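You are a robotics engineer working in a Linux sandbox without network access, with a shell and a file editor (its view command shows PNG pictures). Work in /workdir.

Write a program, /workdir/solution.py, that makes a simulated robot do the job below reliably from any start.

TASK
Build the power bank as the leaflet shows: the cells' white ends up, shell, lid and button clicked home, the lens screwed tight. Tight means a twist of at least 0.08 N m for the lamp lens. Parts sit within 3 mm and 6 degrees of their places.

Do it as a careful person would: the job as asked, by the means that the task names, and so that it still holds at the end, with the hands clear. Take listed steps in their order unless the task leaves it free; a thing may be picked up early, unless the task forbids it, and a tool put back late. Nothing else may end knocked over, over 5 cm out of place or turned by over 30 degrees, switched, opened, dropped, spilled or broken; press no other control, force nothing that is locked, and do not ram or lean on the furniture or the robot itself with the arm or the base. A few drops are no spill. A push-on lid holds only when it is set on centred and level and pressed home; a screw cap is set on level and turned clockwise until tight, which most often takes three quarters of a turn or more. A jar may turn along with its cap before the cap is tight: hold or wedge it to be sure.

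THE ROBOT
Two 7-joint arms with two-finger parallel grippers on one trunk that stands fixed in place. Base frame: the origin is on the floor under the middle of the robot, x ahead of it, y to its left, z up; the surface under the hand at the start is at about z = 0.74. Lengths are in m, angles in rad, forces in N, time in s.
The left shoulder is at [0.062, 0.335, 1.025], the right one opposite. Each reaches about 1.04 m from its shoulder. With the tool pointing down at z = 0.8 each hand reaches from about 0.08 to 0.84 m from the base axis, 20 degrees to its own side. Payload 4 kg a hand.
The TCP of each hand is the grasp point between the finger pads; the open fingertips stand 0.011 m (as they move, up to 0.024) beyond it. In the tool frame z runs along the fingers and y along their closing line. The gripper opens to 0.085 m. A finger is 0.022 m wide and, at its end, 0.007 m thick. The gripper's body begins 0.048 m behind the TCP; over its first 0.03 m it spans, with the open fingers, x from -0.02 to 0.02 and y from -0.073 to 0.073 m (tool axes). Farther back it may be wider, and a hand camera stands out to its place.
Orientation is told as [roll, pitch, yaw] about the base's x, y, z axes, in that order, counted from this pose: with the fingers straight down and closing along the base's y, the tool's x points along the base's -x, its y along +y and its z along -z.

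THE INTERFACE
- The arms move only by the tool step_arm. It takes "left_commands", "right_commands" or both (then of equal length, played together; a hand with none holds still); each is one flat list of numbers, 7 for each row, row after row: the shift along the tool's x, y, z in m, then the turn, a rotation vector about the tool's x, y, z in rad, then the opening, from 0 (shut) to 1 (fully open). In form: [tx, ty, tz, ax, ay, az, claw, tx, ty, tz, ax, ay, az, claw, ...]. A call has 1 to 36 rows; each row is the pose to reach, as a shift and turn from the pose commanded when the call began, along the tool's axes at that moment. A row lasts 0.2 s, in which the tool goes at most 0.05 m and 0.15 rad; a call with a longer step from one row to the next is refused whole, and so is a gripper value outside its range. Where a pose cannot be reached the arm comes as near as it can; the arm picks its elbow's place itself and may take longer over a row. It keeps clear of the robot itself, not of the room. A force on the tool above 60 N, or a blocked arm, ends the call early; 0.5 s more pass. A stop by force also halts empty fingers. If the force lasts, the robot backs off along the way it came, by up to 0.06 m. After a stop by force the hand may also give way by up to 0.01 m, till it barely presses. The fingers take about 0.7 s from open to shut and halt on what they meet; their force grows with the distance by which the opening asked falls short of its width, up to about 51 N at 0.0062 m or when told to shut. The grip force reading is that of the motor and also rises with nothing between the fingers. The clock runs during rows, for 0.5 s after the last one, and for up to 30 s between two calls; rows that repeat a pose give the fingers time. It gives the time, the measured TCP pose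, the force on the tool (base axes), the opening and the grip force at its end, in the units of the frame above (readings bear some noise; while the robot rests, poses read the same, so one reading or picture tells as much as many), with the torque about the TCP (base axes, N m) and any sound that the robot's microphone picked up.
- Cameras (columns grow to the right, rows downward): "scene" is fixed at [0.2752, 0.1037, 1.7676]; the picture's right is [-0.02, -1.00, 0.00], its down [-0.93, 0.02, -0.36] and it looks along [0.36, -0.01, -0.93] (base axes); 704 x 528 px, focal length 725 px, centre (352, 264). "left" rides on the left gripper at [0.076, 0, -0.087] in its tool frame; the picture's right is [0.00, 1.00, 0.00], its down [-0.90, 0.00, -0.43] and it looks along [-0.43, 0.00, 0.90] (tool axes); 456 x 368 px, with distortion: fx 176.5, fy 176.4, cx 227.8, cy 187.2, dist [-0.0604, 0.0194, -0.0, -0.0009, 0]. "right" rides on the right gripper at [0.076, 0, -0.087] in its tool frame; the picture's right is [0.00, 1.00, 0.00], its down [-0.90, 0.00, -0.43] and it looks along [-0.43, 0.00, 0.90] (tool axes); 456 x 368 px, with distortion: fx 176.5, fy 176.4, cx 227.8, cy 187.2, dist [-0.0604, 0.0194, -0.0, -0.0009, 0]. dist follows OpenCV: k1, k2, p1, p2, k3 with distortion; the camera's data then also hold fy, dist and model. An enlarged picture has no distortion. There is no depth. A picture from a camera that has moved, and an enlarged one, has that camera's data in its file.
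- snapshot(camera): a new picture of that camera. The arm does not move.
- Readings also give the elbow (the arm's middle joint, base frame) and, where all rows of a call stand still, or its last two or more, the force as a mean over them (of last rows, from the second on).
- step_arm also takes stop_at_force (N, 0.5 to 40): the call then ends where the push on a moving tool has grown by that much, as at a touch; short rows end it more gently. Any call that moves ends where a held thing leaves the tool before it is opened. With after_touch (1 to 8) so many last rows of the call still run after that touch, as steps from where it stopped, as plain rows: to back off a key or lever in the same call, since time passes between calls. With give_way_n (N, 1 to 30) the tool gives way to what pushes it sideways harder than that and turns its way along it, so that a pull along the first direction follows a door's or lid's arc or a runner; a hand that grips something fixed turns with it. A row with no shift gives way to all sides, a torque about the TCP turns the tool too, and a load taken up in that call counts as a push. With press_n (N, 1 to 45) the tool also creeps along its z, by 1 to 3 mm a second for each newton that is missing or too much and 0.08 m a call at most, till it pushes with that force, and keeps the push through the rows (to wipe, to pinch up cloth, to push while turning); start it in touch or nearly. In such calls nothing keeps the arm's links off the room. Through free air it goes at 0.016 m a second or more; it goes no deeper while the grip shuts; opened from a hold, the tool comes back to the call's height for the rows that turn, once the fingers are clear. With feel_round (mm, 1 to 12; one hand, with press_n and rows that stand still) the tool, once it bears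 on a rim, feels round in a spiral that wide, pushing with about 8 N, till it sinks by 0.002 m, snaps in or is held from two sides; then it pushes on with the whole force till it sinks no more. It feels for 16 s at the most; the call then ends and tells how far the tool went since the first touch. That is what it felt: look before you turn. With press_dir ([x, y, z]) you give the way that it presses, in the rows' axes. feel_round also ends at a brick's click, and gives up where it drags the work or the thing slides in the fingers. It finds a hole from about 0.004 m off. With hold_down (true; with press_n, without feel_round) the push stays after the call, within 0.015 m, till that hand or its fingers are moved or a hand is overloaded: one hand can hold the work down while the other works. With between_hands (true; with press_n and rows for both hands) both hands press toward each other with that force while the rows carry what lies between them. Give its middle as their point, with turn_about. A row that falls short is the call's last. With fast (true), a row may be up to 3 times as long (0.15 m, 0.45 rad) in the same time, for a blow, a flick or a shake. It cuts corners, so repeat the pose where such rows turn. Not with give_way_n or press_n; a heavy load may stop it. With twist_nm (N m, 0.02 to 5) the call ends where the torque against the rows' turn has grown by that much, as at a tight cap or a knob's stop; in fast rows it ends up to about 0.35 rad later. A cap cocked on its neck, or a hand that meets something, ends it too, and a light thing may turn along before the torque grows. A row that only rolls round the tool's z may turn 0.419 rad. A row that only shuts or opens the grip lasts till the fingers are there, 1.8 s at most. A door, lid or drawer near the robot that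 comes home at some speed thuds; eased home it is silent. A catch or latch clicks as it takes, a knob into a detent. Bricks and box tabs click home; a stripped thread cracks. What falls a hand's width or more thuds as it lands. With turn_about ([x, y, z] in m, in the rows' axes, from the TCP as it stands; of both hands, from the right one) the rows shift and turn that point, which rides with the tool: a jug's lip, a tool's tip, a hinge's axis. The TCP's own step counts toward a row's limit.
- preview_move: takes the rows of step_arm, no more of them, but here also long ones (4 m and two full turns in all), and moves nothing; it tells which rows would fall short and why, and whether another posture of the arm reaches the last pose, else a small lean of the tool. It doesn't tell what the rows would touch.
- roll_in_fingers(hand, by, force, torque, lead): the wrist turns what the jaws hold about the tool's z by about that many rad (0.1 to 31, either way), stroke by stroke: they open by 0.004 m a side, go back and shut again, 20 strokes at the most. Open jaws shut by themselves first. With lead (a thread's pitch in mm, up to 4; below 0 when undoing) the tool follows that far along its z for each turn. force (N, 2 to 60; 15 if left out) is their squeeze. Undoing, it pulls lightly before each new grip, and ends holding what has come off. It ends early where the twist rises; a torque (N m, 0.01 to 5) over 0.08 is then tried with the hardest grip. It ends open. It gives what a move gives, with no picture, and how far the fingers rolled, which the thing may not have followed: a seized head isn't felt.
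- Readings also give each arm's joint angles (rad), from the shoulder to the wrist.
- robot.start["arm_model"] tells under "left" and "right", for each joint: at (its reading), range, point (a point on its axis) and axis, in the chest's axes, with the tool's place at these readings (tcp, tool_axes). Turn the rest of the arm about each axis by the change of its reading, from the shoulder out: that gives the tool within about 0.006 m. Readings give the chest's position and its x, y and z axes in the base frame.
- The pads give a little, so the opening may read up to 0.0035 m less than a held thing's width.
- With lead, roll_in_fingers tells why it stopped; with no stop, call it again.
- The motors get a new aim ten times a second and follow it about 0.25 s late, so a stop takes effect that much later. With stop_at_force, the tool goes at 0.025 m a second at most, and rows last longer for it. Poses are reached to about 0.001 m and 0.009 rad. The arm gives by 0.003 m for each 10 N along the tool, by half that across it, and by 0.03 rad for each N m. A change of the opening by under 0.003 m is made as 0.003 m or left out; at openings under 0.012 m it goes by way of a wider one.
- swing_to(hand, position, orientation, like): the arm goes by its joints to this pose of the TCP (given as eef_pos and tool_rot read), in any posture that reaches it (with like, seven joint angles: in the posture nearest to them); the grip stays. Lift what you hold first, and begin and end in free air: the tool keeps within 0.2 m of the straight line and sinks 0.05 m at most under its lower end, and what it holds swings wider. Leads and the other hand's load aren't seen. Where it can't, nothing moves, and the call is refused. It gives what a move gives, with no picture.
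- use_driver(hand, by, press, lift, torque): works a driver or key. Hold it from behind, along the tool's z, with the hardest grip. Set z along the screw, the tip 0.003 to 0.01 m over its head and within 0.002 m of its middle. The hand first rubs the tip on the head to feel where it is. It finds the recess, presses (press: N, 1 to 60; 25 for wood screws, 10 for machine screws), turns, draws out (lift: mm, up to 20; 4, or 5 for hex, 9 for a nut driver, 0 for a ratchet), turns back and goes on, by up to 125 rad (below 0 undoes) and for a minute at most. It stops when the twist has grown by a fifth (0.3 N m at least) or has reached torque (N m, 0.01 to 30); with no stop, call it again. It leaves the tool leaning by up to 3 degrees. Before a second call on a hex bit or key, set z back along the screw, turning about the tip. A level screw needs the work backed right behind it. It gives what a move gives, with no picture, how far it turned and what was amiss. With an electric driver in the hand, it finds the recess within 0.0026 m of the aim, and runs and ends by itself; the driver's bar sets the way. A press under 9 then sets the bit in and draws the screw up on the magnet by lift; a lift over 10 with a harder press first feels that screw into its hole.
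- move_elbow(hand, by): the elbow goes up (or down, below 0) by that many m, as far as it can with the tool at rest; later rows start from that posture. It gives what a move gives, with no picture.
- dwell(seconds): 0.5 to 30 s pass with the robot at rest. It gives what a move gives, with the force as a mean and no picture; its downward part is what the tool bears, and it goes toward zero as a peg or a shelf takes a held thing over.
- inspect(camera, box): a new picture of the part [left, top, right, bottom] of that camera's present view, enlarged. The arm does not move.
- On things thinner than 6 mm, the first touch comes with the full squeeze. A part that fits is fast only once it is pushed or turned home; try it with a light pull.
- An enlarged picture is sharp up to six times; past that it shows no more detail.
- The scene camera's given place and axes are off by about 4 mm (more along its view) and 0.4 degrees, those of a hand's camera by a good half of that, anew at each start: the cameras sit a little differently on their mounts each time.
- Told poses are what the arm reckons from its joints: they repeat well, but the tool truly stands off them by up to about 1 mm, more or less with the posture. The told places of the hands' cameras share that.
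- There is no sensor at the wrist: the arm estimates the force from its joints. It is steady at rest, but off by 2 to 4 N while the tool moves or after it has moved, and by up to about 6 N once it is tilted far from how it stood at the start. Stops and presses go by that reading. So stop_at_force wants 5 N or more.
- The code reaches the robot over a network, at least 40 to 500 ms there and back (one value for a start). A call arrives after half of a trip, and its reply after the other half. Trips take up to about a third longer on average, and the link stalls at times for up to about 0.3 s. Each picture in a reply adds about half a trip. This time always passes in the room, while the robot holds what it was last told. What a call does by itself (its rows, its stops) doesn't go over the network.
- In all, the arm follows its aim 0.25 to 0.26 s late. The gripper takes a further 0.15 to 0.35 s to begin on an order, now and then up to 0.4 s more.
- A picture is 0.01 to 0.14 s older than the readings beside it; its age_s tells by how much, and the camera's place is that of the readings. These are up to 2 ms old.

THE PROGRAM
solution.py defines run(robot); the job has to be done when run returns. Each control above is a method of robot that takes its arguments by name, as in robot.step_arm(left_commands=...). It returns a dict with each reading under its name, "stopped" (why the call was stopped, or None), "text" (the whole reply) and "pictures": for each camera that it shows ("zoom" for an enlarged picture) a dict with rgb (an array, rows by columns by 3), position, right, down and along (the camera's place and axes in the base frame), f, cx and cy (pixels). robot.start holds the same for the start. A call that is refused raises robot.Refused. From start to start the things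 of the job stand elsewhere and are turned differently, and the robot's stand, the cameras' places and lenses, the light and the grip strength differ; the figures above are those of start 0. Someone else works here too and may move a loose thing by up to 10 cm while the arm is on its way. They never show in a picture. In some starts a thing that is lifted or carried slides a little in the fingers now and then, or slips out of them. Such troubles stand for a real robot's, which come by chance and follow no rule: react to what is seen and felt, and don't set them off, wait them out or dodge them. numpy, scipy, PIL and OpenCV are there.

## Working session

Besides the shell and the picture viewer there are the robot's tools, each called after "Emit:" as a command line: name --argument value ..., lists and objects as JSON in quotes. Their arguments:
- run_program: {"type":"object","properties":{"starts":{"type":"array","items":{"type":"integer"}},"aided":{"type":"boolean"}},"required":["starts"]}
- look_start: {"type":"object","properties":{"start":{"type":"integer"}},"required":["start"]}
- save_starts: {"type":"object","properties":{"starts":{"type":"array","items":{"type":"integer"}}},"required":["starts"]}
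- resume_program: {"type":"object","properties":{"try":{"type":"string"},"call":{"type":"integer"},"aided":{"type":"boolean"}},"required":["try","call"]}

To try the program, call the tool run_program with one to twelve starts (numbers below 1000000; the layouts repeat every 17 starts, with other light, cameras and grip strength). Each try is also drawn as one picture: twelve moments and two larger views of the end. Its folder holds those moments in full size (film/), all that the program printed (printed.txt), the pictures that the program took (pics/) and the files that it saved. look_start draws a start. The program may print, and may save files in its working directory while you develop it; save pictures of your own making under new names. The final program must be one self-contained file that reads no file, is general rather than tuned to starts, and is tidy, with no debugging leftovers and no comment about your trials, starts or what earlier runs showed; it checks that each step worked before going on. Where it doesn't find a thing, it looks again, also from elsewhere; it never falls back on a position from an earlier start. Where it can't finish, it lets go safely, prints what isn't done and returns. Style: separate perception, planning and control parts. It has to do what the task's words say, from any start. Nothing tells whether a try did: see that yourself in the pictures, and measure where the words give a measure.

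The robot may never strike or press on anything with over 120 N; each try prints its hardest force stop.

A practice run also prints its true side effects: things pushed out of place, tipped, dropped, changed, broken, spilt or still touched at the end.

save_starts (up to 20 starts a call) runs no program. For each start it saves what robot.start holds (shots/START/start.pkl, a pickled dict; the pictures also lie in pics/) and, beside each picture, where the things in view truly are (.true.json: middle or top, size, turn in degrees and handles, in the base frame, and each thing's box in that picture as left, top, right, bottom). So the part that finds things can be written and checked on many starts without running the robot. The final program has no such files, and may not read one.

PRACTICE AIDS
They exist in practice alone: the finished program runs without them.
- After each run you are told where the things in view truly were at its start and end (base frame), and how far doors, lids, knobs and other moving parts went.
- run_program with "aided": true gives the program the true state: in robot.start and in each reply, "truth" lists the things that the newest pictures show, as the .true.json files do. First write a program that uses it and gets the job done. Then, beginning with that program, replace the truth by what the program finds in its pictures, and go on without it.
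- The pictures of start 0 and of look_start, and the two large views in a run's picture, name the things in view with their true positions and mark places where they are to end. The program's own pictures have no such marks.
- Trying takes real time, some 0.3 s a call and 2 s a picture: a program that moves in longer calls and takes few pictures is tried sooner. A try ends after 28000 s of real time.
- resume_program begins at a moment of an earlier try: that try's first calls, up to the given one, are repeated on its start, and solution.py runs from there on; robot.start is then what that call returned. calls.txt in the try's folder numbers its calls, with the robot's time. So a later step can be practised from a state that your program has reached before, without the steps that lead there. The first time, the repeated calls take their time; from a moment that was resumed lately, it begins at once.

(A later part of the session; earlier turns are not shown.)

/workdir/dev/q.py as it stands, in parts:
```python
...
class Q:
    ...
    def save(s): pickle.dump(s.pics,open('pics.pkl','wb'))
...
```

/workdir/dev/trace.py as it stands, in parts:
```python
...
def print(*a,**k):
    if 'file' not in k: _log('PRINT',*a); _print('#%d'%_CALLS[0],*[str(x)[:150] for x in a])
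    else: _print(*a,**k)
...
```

```bash
cd /workdir; python3 - <<'E'
import glob,os
from PIL import Image
ims=[]
for s in (175,183):
    f=sorted(glob.glob('/workdir/runs/049_start%d/pics/*.png'%s),key=lambda p:int(os.path.basename(p).split('_')[0]))[-3:]
    print(f)
    ims+=[Image.open(p).convert('RGB').resize((400,327)) for p in f]
o=Image.new('RGB',(1200,654))
for k,i in enumerate(ims): o.paste(i,(k%3*400,k//3*327))
o.save('/workdir/tmp/a.png')
E
cat tmp/l1.txt | tail -n 2; grep -c '!!' tmp/l1.txt tmp/l2.txt; cmp solution.py runs/049_start175/solution.py && echo same
```

```text
['/workdir/runs/049_start175/pics/592_zoom.png', '/workdir/runs/049_start175/pics/595_zoom.png', '/workdir/runs/049_start175/pics/600_zoom.png']
['/workdir/runs/049_start183/pics/492_zoom.png', '/workdir/runs/049_start183/pics/495_zoom.png', '/workdir/runs/049_start183/pics/500_zoom.png']
14 12 19 | 14 12 19 | 14 12 19 | 14 12 19 | 14 12 19 | 14 12 19 | 14 12 19 | 14 12 19 | 
16 12 14 | 16 12 14 | 16 12 13 | 16 12 14 | tmp/l1.txt:0
tmp/l2.txt:0
same
```

View /workdir/tmp/a.png

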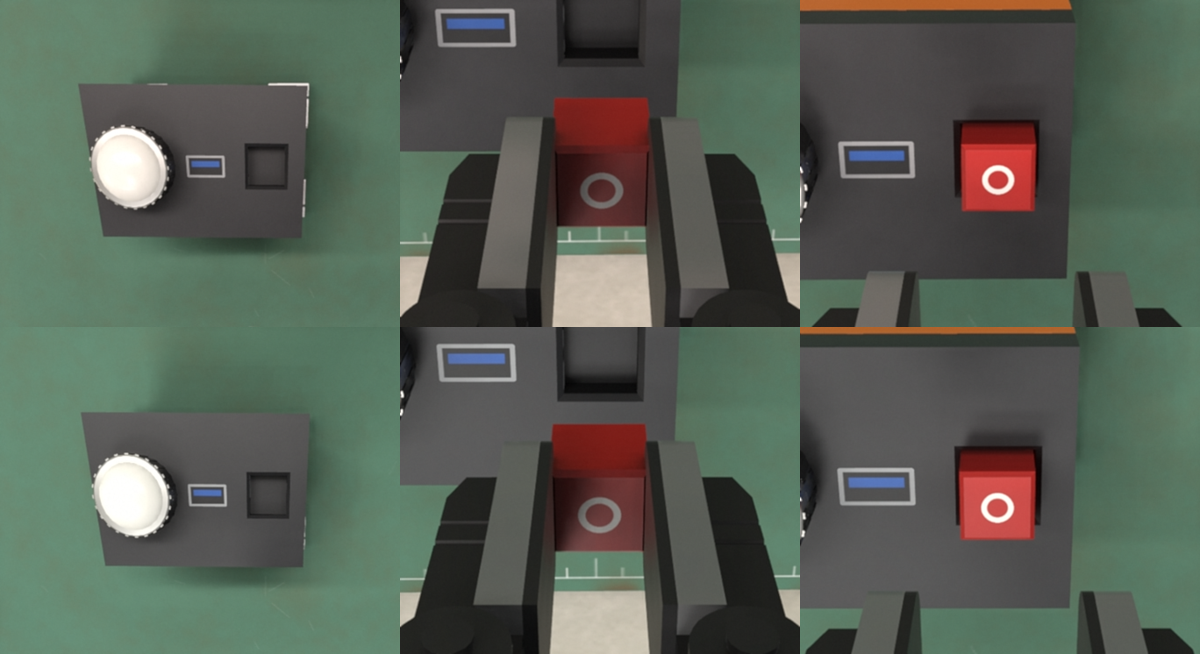

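```bash
cd /workdir && wc -l src/*.py && cat src/g_builder.py | head -420
```

```text
   119 src/a_geometry.py
   378 src/b_models.py
   350 src/c_vision.py
   303 src/c_worldfind.py
    77 src/d_kinematics.py
   304 src/e_planner.py
   147 src/f_arm.py
   552 src/g_builder.py
  2230 total
class Robot:
    """Both arms at the bench: only one works at a time, and the other is parked."""

    def __init__(self, robot):
        self.link = Link(robot)
        self.arms = {side: Arm(self.link, side) for side in Planner.SIDES}
        self.arm = self.arms["right"]
        self.bench = self.planner = self.load = None

    def set_up(self):
        """Calibrates the cameras, and finds the mat with one hand over each of its ends."""
        views = []
        for stations in ({"right": -0.25, "left": 0.33}, {"right": -0.33, "left": 0.2}, {"left": 0.42, "right": -0.1}):
            for side, y in stations.items():
                arm = self.arms[side]
                arm.swing(self.lookout(y))
                if arm.mount is CAMERA_MOUNT:
                    arm.calibrate()
                views.append(arm.look_wide())
                arm.gains = arm.gains * white_balance(views[-1])
            mat = find_mat(views)
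            if mat is not None:
                self.bench = Bench(mat)
                self.planner = Planner(self.bench, {side: arm.kinematics for side, arm in self.arms.items()})
                self.use("left")
                return
        raise Trouble("the mat is not to be seen")

    @staticmethod
    def lookout(y):
        """A pose high over the bench, with the camera toward its middle."""
        return tool_down([0.5, y, 1.05], np.sign(y) * 90 * DEG)

    def use(self, side):
        if self.arm.side != side:
            self.park()
            self.arm = self.arms[side]
        return self.arm

    def park(self):
        if self.planner:
            self.swing(self.planner.parks[self.arm.side])

    def swing(self, goal):
        """Raises the empty hand and swings it to a high goal, which also undoes any drift of the elbow."""
        arm = self.arm
        arm.move(arm.kinematics.drawn_in(shifted(arm.pose, max(1.02 - arm.pose[2, 3], 0) * Z)))
        arm.swing(goal)

    def travel(self, goal):
        """Takes the working hand and its load to a goal in free air."""
        arm = self.arm
        if arm.wound_up() and not self.load:
            self.swing(self.lookout(0.25 if arm.side == "left" else -0.25))
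        reach, opening, path = arm.kinematics.drawn_in, max(arm.opening, arm.width), [arm.pose]
        for stop, roll in self.planner.route(arm.side, arm.pose, arm.joints, goal, opening, self.load):
            path += arm.line(path[-1], stop, roll=roll)
        stopped = arm.play(map(reach, path[1:] + path[-1:]))
        stopped = stopped or arm.play(map(reach, [*arm.line(arm.pose, goal, pace=0.7), goal, goal]))
        miss = difference(arm.pose, reach(goal))
        if stopped or np.linalg.norm(miss[:3]) > 5 * MM or np.linalg.norm(miss[3:]) > 3 * DEG:
            raise Trouble(stopped or f"the {arm.side} arm did not get to its goal")

    def go_and_look(self, point, height, bearing, slant):
        """Takes a camera to where it sees a point; tells whether one can get there."""
        viewpoint = self.planner.viewpoint(point, height, bearing, slant, self.arm.side)
        if viewpoint:
            self.use(viewpoint[0]).opening = FULL_OPENING
            self.travel(viewpoint[1])
        return bool(viewpoint)


class Scout:
    """Keeps what is known of the bench up to date."""

    LIKELY, SURE, AMPLE_EVIDENCE = 0.48, 0.7, 5.0
    STATIONS = [((x, -30), 0.39) for x in (-300, -100, 100, 300)] + [
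        (place, 0.3) for place in [(380, -150), (200, -200), (0, -200), (-200, -200), (-380, -150),
                                   (-380, 60), (-200, 60), (0, 60), (200, 60), (380, 60),
                                   (460, 210), (460, -30), (440, -290), (150, -290),
                                   (-150, -290), (-430, -290), (-490, -30), (-490, 210)]]

    def __init__(self, robot):
        self.robot, self.bench = robot, robot.bench

    def look(self, point, radius, *subjects):
        """A view round a point, that knows what may hide the subjects in it."""
        view, load = self.robot.arm.look_at(point, radius), self.robot.load
        view.parts = [part for part in self.bench.things(*subjects) if np.linalg.norm((part.middle - point)[:2]) < 0.2]
        view.parts += [replace(load, pose=view.tool @ load.pose)] if load else []
        return view

    def sweep(self, point, radius):
        """Identifies whatever shows round a point and is not known yet; returns the parts that it found."""
        bench, load, found, checked = self.bench, self.robot.load, [], []
        view = self.robot.arm.look(point + box_corners([-radius, -radius, 0], [radius, radius, 0]))
        held = [(view.tool @ load.pose, load.kind.boxes)] if load else []
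        masks = colour_masks(view, bench)
        dealt_with = np.linalg.norm(view.on_plane(np.indices(view.size).T, MAT_TOP) - point, axis=-1) > 1.5 * radius
        for _ in range(25):
            known = view.silhouette(held + [part.body for part in bench.things()], 6 * MM)
            blob = next_blob(view, masks, dealt_with | known)
            if blob is None:
                break
            pixels, middle, kinds = blob
            spot = view.on_plane(middle, MAT_TOP + 0.02)
            suspects = [part for part in bench.loose if part.kind is kinds[0] and part not in checked + found
                        and not part.studied and np.linalg.norm(part.middle - spot) < part.kind.radius + 0.02]
            if suspects:
                checked.append(suspects[0])
                self.check(suspects[0])
                continue
            part = self.make_out(spot, kinds)
            found += [part] if part else []
            shape = view.silhouette([part.body] if part else [], 6 * MM)
            dealt_with |= shape if (shape & pixels).sum() > 0.2 * pixels.sum() else shape | pixels
        return found

    def make_out(self, spot, kinds):
        """Notes and returns the part of one of these kinds that rests at a spot; if none does, notes the spot."""
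        kinds = [kind for kind in kinds if kind is CELL or not any(part.kind is kind for part in self.bench.built)]
        if not kinds:
            return None
        view = self.look(spot, 0.012 + 1.3 * max(kind.radius for kind in kinds))
        fit = identify(view, self.bench, kinds, spot)
        if fit.support < self.LIKELY:
            self.bench.puzzles.append((spot, kinds))
            return None
        part = replace(fit.parts[0], doubtful=fit.support < self.SURE or fit.parts[0].upside_down)
        tell_apart([view], part)
        self.bench.add(part)
        return part

    def sweep_at(self, station, height):
        point = apply(self.bench.mat, np.r_[station, 0] * MM)
        if self.robot.go_and_look(point, height, 90 * DEG * np.sign(station[0] + 1), 8 * DEG):
            self.sweep(point, 0.5 * height)

    def survey(self):
        """Finds what is on the bench, and the holder above all."""
        for station in self.STATIONS:
            if station in self.STATIONS[:4] or not self.bench.built:
                self.sweep_at(*station)
        if not self.bench.built:
            raise Trouble("the holder is not to be seen")

    def study(self, kind, spot, spread=15 * MM):
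        """Looks from three sides for a part that may lie about a spot in any attitude; tells whether it is there."""
        bench, radius = self.bench, spread + 0.6 * kind.radius
        hints = [part for part in bench.loose if part.doubtful and np.linalg.norm(part.middle - spot) < kind.radius]
        views = [self.look(spot, radius + kind.radius + 6 * MM, *hints) for bearing in np.array([180, 70, -70]) * DEG
                 if self.robot.go_and_look(spot, 0.22, bearing, 22 * DEG)]
        guesses = [part for part in hints if part.kind is kind]
        fit = locate(views, bench, kind, spot, radius, guesses) if views else Fit([])
        bench.puzzles = [(other, [k for k in kinds if k is not kind or np.linalg.norm(other - spot) > 25 * MM])
                         for other, kinds in bench.puzzles]
        if fit.support < self.LIKELY:
            return False
        sure = fit.support > 0.56 and fit.evidence > self.AMPLE_EVIDENCE * len(views)
        part = Part(kind, fit.pose, doubtful=not sure, studied=sure)
        tell_apart(views, part)
        bench.loose = [other for other in bench.loose if other not in hints]
        bench.add(part)
        return sure

    def follow_leads(self, kind, leads, studied):
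        """Studies each spot not studied yet, until a part of this kind turns up; tells whether one did."""
        for spot in leads:
            if all(np.linalg.norm(spot - other) > 25 * MM for other in studied):
                studied.append(spot)
                if self.study(kind, spot):
                    return True
        return False

    def seek_near(self, kind, last_seen):
        """Seeks a part that was moved or has fallen: round where it was last seen, and round the build if near it."""
        point, build = np.r_[last_seen[:2], MAT_TOP], self.bench.built[-1].middle
        if self.robot.go_and_look(point, 0.32, np.pi, 15 * DEG):
            for part in self.sweep(point, 0.15):
                part.doubtful |= part.kind is kind
        leads = sorted(self.bench.leads(kind), key=lambda lead: np.linalg.norm(lead - point))
        if not self.follow_leads(kind, [lead for lead in leads if np.linalg.norm(lead - point) < 0.2], []):
            if not self.study(kind, point + 0.02 * Z, 40 * MM) and np.linalg.norm((build - point)[:2]) < 0.18:
                self.study(kind, (build + self.bench.built[0].middle) / 2, 65 * MM)

    def find(self, kind):
        """The loose parts of a kind. If none is known for sure, one is sought all over the bench."""
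        def known(doubtful=False):
            return [part for part in self.bench.loose if part.kind is kind and part.doubtful == doubtful]

        studied = []
        for station in [None, *self.STATIONS]:
            if station and not known():
                self.sweep_at(*station)
            if not known():
                self.follow_leads(kind, self.bench.leads(kind), studied)
        if not known() + known(doubtful=True):
            raise Trouble(f"no {kind.name} is to be seen")
        return known() or known(doubtful=True)

    def check(self, part):
        """Looks closely at a loose part and brings its pose up to date; returns the view, or None if it is gone."""
        view = self.look(part.middle, 0.012 + 1.2 * part.kind.radius, part)
        if view.shows(part.skin).mean() < 0.35:
            part.doubtful = not part.studied
            return view
        refitted = refine([view], [part], slack((2, 2, 0.7), 1.5))
        fit = kept = vetted([view], refitted)
        still_shows = kept.support > self.LIKELY or min(refitted.support, refitted.weakest) > self.SURE
        if part.studied and still_shows and alike(kept.parts[0], part, 7 * MM, 15 * DEG):
            tell_apart([view], part)
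            return view
        fresh = identify(view, self.bench, [part.kind], part.middle)
        if fresh.parts:
            toppled = not alike(Part(part.kind, aligned(fresh.parts[0], part.pose)), part, np.inf, 45 * DEG)
            margin = -0.1 if toppled and kept.support > self.SURE else 0.05
            fit = kept if kept.support > fresh.support + margin else fresh
        if fit.support < self.LIKELY:
            self.bench.loose.remove(part)
            return None
        seen = Part(part.kind, aligned(fit.parts[0], part.pose))
        part.told_apart &= alike(seen, part, 9 * MM, 15 * DEG)
        part.pose, part.studied = seen.pose, False
        part.doubtful = fit.support < self.SURE or part.upside_down
        tell_apart([view], part)
        self.bench.add(part)
        return view

    def examine(self, part):
        """Looks at a part from its sides until it is clear which way round it is."""
        views, facing = [], part.pose[:3, 1 if abs(part.pose[2, 1]) < 0.7 else 0]
        bearings = np.arctan2(facing[1], facing[0]) + np.array([0, 180, 90, 270]) * DEG
        for bearing in [*sorted(bearings[:2], key=np.cos), *sorted(bearings[2:], key=np.cos)]:
            if part.told_apart or part not in self.bench.loose:
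                break
            if self.robot.go_and_look(part.middle, 0.25, bearing, 30 * DEG):
                views += filter(None, [self.check(part)])
        if views:
            tell_apart(views, part)

    def check_load(self):
        """Measures how the part sits in the fingers, and checks which way round it is."""
        arm, load = self.robot.arm, self.robot.load
        view = arm.look_at(apply(arm.pose, load.middle), 0.01 + 1.1 * load.kind.radius)
        fit = fit_held(view, replace(load, pose=view.tool @ load.pose))
        if fit.support < self.LIKELY:
            raise Trouble(f"the {load.kind.name} does not show in the fingers")
        seen = Part(load.kind, aligned(fit.parts[0], view.tool @ load.pose))
        load.pose, load.told_apart = inverse(view.tool) @ seen.pose, load.told_apart and not wrong_way_round(view, seen)

    def check_built(self, part):
        """Fits a part of the build, along with the close-fitting parts on it."""
        built = self.bench.built
        group = [part] + [other for other in built[built.index(part) + 1:] if other.kind is not CELL]
        view = self.look(part.middle, 0.008 + 1.1 * part.kind.radius, *group)
        return polish([view], group, slack((2, 2, 0.5), (0.3, 0.3, 2)))

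    def confirm(self, part):
        """Whether a part that was just built in shows in its place, from where the hand is or else from elsewhere."""
        for bearing in (None, np.pi, np.pi / 2, -np.pi / 2):
            if bearing is None or self.robot.go_and_look(part.middle, 0.2, bearing, 10 * DEG):
                fit = self.check_built(part)
                if fit.support > 0.55 and alike(fit.parts[0], part, 3 * MM, 6 * DEG):
                    return True
        return False


class Builder:
    """Takes the leaflet's steps one by one."""

    SQUEEZE, PATIENCE = 7 * MM, 30
    TIGHT, THREAD_PITCH, MOST_TURN = 0.15, 1 * MM, 30.0

    def __init__(self, robot):
        self.robot, self.bench, self.planner, self.scout = robot, robot.bench, robot.planner, Scout(robot)
        self.missed, self.to_press, self.found_in_place = [], False, None

    def steps_left(self):
        return STEPS[max(len(self.bench.built) - 1 - self.to_press, 0):]

    def build(self):
        self.scout.survey()
        effort = Counter()
        while self.steps_left():
            seat = self.steps_left()[0]
            effort[seat] += 1
            if effort[seat] > self.PATIENCE:
                raise Failure(f"the {seat.kind.name} could not be built in")
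            try:
                self.advance(seat)
            except Trouble as trouble:
                print(f"{seat.kind.name}: {trouble}")
                effort[seat] += 2
                self.let_go(self.robot.arm.width + 8 * MM)

    def advance(self, seat):
        """Does the next thing toward filling a seat: one carry, or the press that fastens the part there.

        A part that has fallen into its seat is left there, unless that has been tried and did not do.
        """
        if self.to_press:
            return self.press_home(self.bench.built[-1], seat.press_gap)
        parts = self.candidates(seat.kind)
        may_stay = self.clicked(seat) or seat.fastening in (None, "press") and seat is not self.found_in_place
        for part in parts:
            if may_stay and part.told_apart and self.bench.in_seat(part, seat):
                self.bench.loose.remove(part)
                self.found_in_place = seat
                return self.note_built(seat)
        leg = self.reach_for(parts, seat) if parts else None
        if leg:
            self.carry(leg, seat)

    def clicked(self, seat):
        """Whether a seat is one that clicks, and has been heard to since a part was last taken up."""
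        return seat.fastening in ("push", "press") and self.robot.link.snapped

    def note_built(self, seat):
        """Counts a part as built in; one that is not fastened has to be seen in its place for that."""
        self.bench.built.append(Part(seat.kind, seat.on(self.bench.built_in(seat.base).pose)))
        fastened = seat.fastening == "screw" or self.clicked(seat)
        if not fastened and not self.scout.confirm(self.bench.built[-1]):
            self.write_off(self.bench.built[-1])
            raise Trouble("it does not show in its place")
        self.bench.drop_spares(seat.kind)
        self.to_press = seat.fastening == "press" and not fastened

    def write_off(self, part):
        """Takes a part, and those after it, off the list of what is built in, to be sought where they were."""
        while part in self.bench.built:
            lost = self.bench.built.pop()
            self.missed.insert(0, (lost.kind, lost.middle))
        self.to_press = False

    def candidates(self, kind):
        """Seeks what has gone missing; returns loose parts of a kind, at least one of which has been looked at well."""
        while self.missed:
            self.scout.seek_near(*self.missed.pop())
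        parts = self.scout.find(kind)
        if any(part.told_apart or part.upside_down for part in parts):
            return parts
        self.scout.examine(parts[0])
        if parts[0] in self.bench.loose:
            return parts[:1]
        self.missed.append((kind, parts[0].middle))
        return []

    def reach_for(self, parts, seat):
        """Plans the next carry and takes the hand over its part. Returns it if all is still as planned there."""
        leg = self.planner.next_leg(parts, seat)
        if leg is None:
            self.bench.loose.clear()
            self.scout.survey()
            raise Trouble("there is no way to take it")
        self.robot.use(leg.side).opening = leg.grip.opening
        planned, hover = replace(leg.part), leg.tool @ make_pose(-Planner.HOVER * Z)
        rise = self.planner.safe_height(hover[None], leg.grip.opening, None) - hover[2, 3]
        if rise > Planner.HEADROOM:
            self.robot.travel(shifted(hover, rise * Z))
            if not self.as_planned(leg, planned):
                return None
        try:
            self.robot.travel(hover)
        except Trouble:
            self.lose(leg.part)
            raise
        if self.scout.check(leg.part) is None:
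            self.missed.append((planned.kind, planned.middle))
            return None
        return leg if self.as_planned(leg, planned) else None

    def as_planned(self, leg, planned):
        """Looks round a carry's part; tells whether it is as it was thought to be, and the hand can get at it."""
        part = leg.part
        self.scout.sweep(np.r_[part.middle[:2], MAT_TOP], 0.08)
        news = part not in self.bench.loose or part.told_apart != planned.told_apart or part.doubtful > planned.doubtful
        return not news and alike(part, planned, 4 * MM, 6 * DEG) and self.planner.is_clear(leg, part.pose @ leg.spin)

    def lose(self, part):
        """Forgets where a loose part is, so that it is sought again."""
        self.bench.loose.remove(part)
        self.missed.append((part.kind, part.middle))

    def carry(self, leg, seat):
        self.robot.link.snapped, self.found_in_place = False, None
        self.take(leg)
        try:
            if leg.ending != "seating":
                return self.set_down(leg, leg.goal)
            self.put_in(leg, seat)
        except Trouble:
            self.put_back(leg)
            if leg.ending == "seating" and seat.base is COVER and not self.scout.confirm(self.bench.built_in(COVER)):
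                self.write_off(self.bench.built_in(COVER))
            raise
        self.note_built(seat)

    def put_back(self, leg):
        """Stands a part that is still held where it came from; one that is not, is to be sought below the fingers."""
        for _ in range(3):
            if self.holding(leg.grip):
                try:
                    return self.set_down(leg, leg.part.pose @ leg.spin, unseen=True)
                except Trouble as trouble:
                    print(f"{leg.part.kind.name}: {trouble}")
        if self.holding(leg.grip):
            self.robot.arm.feel_to(shifted(self.robot.arm.pose, -0.25 * Z), near=0.0, speed=0.025)
        self.missed.append((leg.part.kind, self.robot.arm.pose[:3, 3]))

    def holding(self, grip):
        least = max(grip.width - 4.5 * MM, 0.4 * grip.width)
        return self.robot.load is not None and least < self.robot.arm.width < grip.width + 2.5 * MM

    def take(self, leg):
        arm, name = self.robot.arm, leg.part.kind.name
        arm.move(leg.tool @ make_pose((5 * MM - Planner.HOVER) * Z))
        if not arm.feel_to(leg.tool, near=2.5 * MM, speed=0.025):
            raise Trouble(f"the fingers met something on their way to the {name}")
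        arm.set_opening(leg.grip.width - self.SQUEEZE)
        self.robot.load = Part(leg.part.kind, inverse(leg.grip.tool), leg.part.told_apart)
```

```bash
cd /workdir && cat src/g_builder.py | tail -n +421
```

```text
        self.bench.loose.remove(leg.part)
        if not self.holding(leg.grip) or arm.move(shifted(arm.pose, 0.02 * Z), pace=0.3):
            self.missed.append((leg.part.kind, leg.part.middle))
            raise Trouble(f"the fingers did not get hold of the {name}")

    def let_go(self, gap):
        arm = self.robot.arm
        arm.set_opening(gap)
        self.robot.load = None
        arm.move(arm.kinematics.drawn_in(arm.pose @ make_pose(-Planner.HOVER * Z)), pace=0.4)

    def set_down(self, leg, goal, unseen=False):
        """Stands the load on the bench."""
        arm, load = self.robot.arm, self.robot.load
        spot, will_tip = apply(goal, load.kind.middle), leg.ending == "tipping" or 0.1 < abs(goal[2, 2]) < 0.99
        self.robot.travel(shifted(goal @ inverse(load.pose), 0.06 * Z))
        if not unseen:
            self.scout.sweep(np.r_[spot[:2], MAT_TOP], 0.08)
            has_room = self.bench.has_room(replace(load, pose=goal), self.bench.loose, 0)
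            if not (has_room and self.planner.is_clear(leg, goal)):
                raise Trouble("something has come to where it was to be set down")
            if not will_tip:
                self.scout.check_load()
        tool = goal @ inverse(load.pose)
        stopped = arm.move(shifted(tool, 0.02 * Z), pace=0.4)
        if stopped:
            raise Trouble(stopped)
        arm.feel_to(shifted(tool, -2 * MM * Z), near=5 * MM)
        arm.move(shifted(arm.pose, 1 * MM * Z))
        self.let_go(leg.grip.opening)
        if will_tip:
            self.missed.append((load.kind, spot))
        else:
            self.bench.add(replace(load, pose=goal))

    def put_in(self, leg, seat):
        """Lowers the load into its seat, fastens it if that is done while it is held, and lets go of it."""
        arm, base = self.robot.arm, self.bench.built_in(seat.base)
        spin = inverse(seat.on(base.pose)) @ leg.goal
        above = self.bench.top_of_build() + 10 * MM
        for _ in range(3):
            goal = self.line_up(seat, base, spin, above)
            tool = goal @ inverse(self.robot.load.pose)
            seated = arm.feel_to(shifted(tool, (seat.rest - 3 * MM) * Z), near=5.5 * MM)
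            if not (self.holding(leg.grip) or self.clicked(seat)):
                raise Trouble("it has slipped out of the fingers")
            if seated and seat.fastening == "push":
                seated = arm.press_until_click()
            elif seated and seat.fastening == "screw":
                seated = self.screw_tight(goal, leg.grip)
            if seated or self.clicked(seat):
                return self.let_go(leg.grip.width + 8 * MM)
            arm.move(shifted(arm.pose, (above - goal[2, 3] + tool[2, 3] - arm.pose[2, 3]) * Z), pace=0.3)
        raise Trouble("it does not go into its seat")

    def line_up(self, seat, base, spin, above):
        """Measures the build and the load, and holds the load at a height over its seat; returns the load's goal."""
        arm, load = self.robot.arm, self.robot.load

        def over(goal):
            return shifted(goal, (above - goal[2, 3]) * Z) @ inverse(load.pose)

        self.robot.travel(self.planner.look_past_load(arm.side, over(seat.on(base.pose) @ spin), arm.width, load))
        goal = seat.on(self.measure_base(base)) @ spin
        self.robot.travel(shifted(over(goal), 8 * MM * Z))
        self.scout.check_load()
        if angle_between(over(goal)[:3, 2], -Z) > 8 * DEG:
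            raise Trouble("it has swung in the fingers")
        if not load.told_apart:
            raise Trouble("it is held the wrong way round")
        arm.move(over(goal), pace=0.3)
        return goal

    def measure_base(self, base):
        """Updates the build's pose from the part that the next one goes on; returns that part's as this arm sees it."""
        fit = self.scout.check_built(base)
        if fit.support < Scout.LIKELY:
            raise Trouble(f"the {base.kind.name} does not show where it was")
        level = make_pose([*fit.pose[:2, 3], base.pose[2, 3]], turn(np.arctan2(fit.pose[1, 0], fit.pose[0, 0]) * Z))
        motion = level @ inverse(base.pose)
        for part in self.bench.built:
            part.pose = motion @ part.pose
        return shifted(level, np.clip(fit.pose[2, 3] - level[2, 3], -1.5 * MM, 1.5 * MM) * Z)

    def screw_tight(self, goal, grip):
        """Takes a new, level grip on the seated load and screws it down. If it binds early or never, undoes it."""
        arm = self.robot.arm
        arm.set_opening(grip.width + 8 * MM)
        arm.move(shifted(goal @ grip.tool, 2 * MM * Z), pace=0.2)
        turned, stopped = arm.screw(self.MOST_TURN, self.TIGHT, self.THREAD_PITCH)
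        if "torque" in stopped and turned > 2 * np.pi:
            return True
        if "come off" not in arm.screw(-self.MOST_TURN, 2 * self.TIGHT, self.THREAD_PITCH)[1]:
            self.let_go(grip.width + 8 * MM)
            raise Failure("the lens is stuck on its thread")
        arm.set_opening(grip.width - self.SQUEEZE)
        self.robot.load.pose = inverse(grip.tool)
        return False

    def press_home(self, part, gap):
        """Presses on a part's top with the fingertips until it clicks."""
        arm = self.robot.arm
        top = part.pose[2, 3] + (14.7 * MM if part.kind is LID else part.kind.high[2])
        yaw = np.arctan2(arm.pose[1, 1], arm.pose[0, 1]) - 90 * DEG
        tool = tool_down([*part.pose[:2, 3], top + fingertip(gap)], yaw)
        for _ in range(3):
            if not self.robot.link.snapped:
                arm.set_opening(gap)
                self.robot.travel(shifted(tool, 8 * MM * Z))
                arm.feel_to(shifted(tool, -2 * MM * Z), near=5 * MM)
                arm.press_until_click()
                arm.move(shifted(tool, Planner.HOVER * Z), pace=0.4)
                arm.set_opening(FULL_OPENING)
        self.to_press = False
        if not self.robot.link.snapped:
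            self.write_off(part)
            raise Trouble("it did not click home")


def run(robot):
    robot, builder = Robot(robot), None
    try:
        robot.set_up()
        builder = Builder(robot)
        builder.build()
    except (Trouble, Failure) as reason:
        steps = builder.steps_left() if builder else STEPS
        print(f"Stopped: {reason}. Not done: {', '.join(seat.kind.name for seat in steps)}.")
    try:
        robot.park()
    except Trouble as trouble:
        print(f"The hand could not be parked: {trouble}.")
```

```bash
cd /workdir; grep -n -i -E "trial|earlier|practice|truth|debug|TODO|pickle|open\(|imwrite|\.save\(|\bstart [0-9]" solution.py; grep -n "#" solution.py | cut -c1-150 | head -50; sed -n 1,25p solution.py; python3 -m pyflakes solution.py 2>&1 | head; cat src/f_arm.py | sed -n 1,50p
```

```text
32:# ======================================================================================== geometry
122:# ======================================================================================== shapes of things
123:# Sizes are given in mm. A part's own frame has its origin at the middle of its foot, and x along its length.
129:# Colour channels in which a surface stands out from what is round it. "any" takes every change of colour for an edge.
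336:# The bench, in the mat's frame: x along the mat to the right, y away from the robot.
376:# ======================================================================================== the job
423:# Where else a part can be held if need be: boxes within it, and the axes that the fingers may close along.
502:# ======================================================================================== perception: fitting shapes
854:# ======================================================================================== perception: finding things
1159:# ======================================================================================== planning
1544:# ======================================================================================== control
"""Builds the power bank: cells, contact cover, board, shell, lid, lens and button.

Perception finds the parts by colour and fits their known shapes to the edges in the hand cameras'
pictures. Planning picks arm, grip and set-down places that are in reach and clear of everything else.
Control carries that out with guarded moves and checks every step by sight, touch and sound.
Poses are 4 x 4 matrices, lengths are in metres.
"""
import copy
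import functools
import itertools
from collections import Counter
from dataclasses import dataclass, replace

import cv2
import numpy as np
from scipy.spatial.transform import Rotation

MM = 0.001
DEG = np.pi / 180
X, Y, Z = np.eye(3)
TOOL_DOWN = np.diag([-1.0, 1.0, -1.0])


class Trouble(Exception):
    """Something did not work out, and may be tried again."""
python3.13: No module named pyflakes
# ======================================================================================== control

class Link:
    """Makes the calls to the robot, and notes when something is heard to snap home in any of them."""

    def __init__(self, robot):
        self.robot, self.start, self.snapped = robot, robot.start, False

    def call(self, control, **arguments):
        try:
            reply = getattr(self.robot, control)(**arguments)
        except self.robot.Refused as refusal:
            raise Trouble(f"{control} was refused: {refusal}") from None
        self.snapped |= "snap" in reply["text"].partition("heard:")[2].partition("\n")[0]
        return reply


class Arm:
    """One arm with its gripper and camera."""

    ROW_TIME, ROW_SHIFT, ROW_TURN, CALL_TURN, TOUCH = 0.2, 0.042, 0.14, 2.6, 9.0

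    def __init__(self, link, side):
        self.link, self.side = link, side
        chest = make_pose(link.start["chest position"], np.transpose(link.start["chest axes"]))
        self.kinematics = Kinematics(link.start["arm_model"][side], chest)
        self.lens = link.start["pictures"][side]
        self.mount, self.gains, self.reading_error = CAMERA_MOUNT, np.ones(3), np.zeros(3)
        self.opening = FULL_OPENING
        self._note(link.start)

    def _note(self, reply):
        rotation = Rotation.from_euler("xyz", reply[self.side + "_tool_rot"]).as_matrix() @ TOOL_DOWN
        self.pose = make_pose(reply[self.side + "_eef_pos"] + self.reading_error, rotation)
        self.joints, self.width = np.array(reply[self.side + "_joint angles"]), reply[self.side + "_width"]
        return reply

    def play(self, poses, **guards):
        """Runs the tool through the poses, one a row; returns why it stopped early, if it did."""
        poses, stopped = list(poses), None
        while poses and not stopped:
            step = difference(self.pose, poses[0])
            if np.linalg.norm(step[:3]) > 0.0499 or np.linalg.norm(step[3:]) > 0.1499:
                return "the arm fell short of its path"
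            rows = []
            while poses and len(rows) < 36 and np.linalg.norm(difference(self.pose, poses[0])[3:]) < self.CALL_TURN:
                rows += [[*difference(self.pose, poses.pop(0)), self.opening / FULL_OPENING]]
            reply = self.link.call("step_arm", **{self.side + "_commands": np.ravel(rows).tolist()}, **guards)
            stopped = self._note(reply)["stopped"]
        return stopped
```

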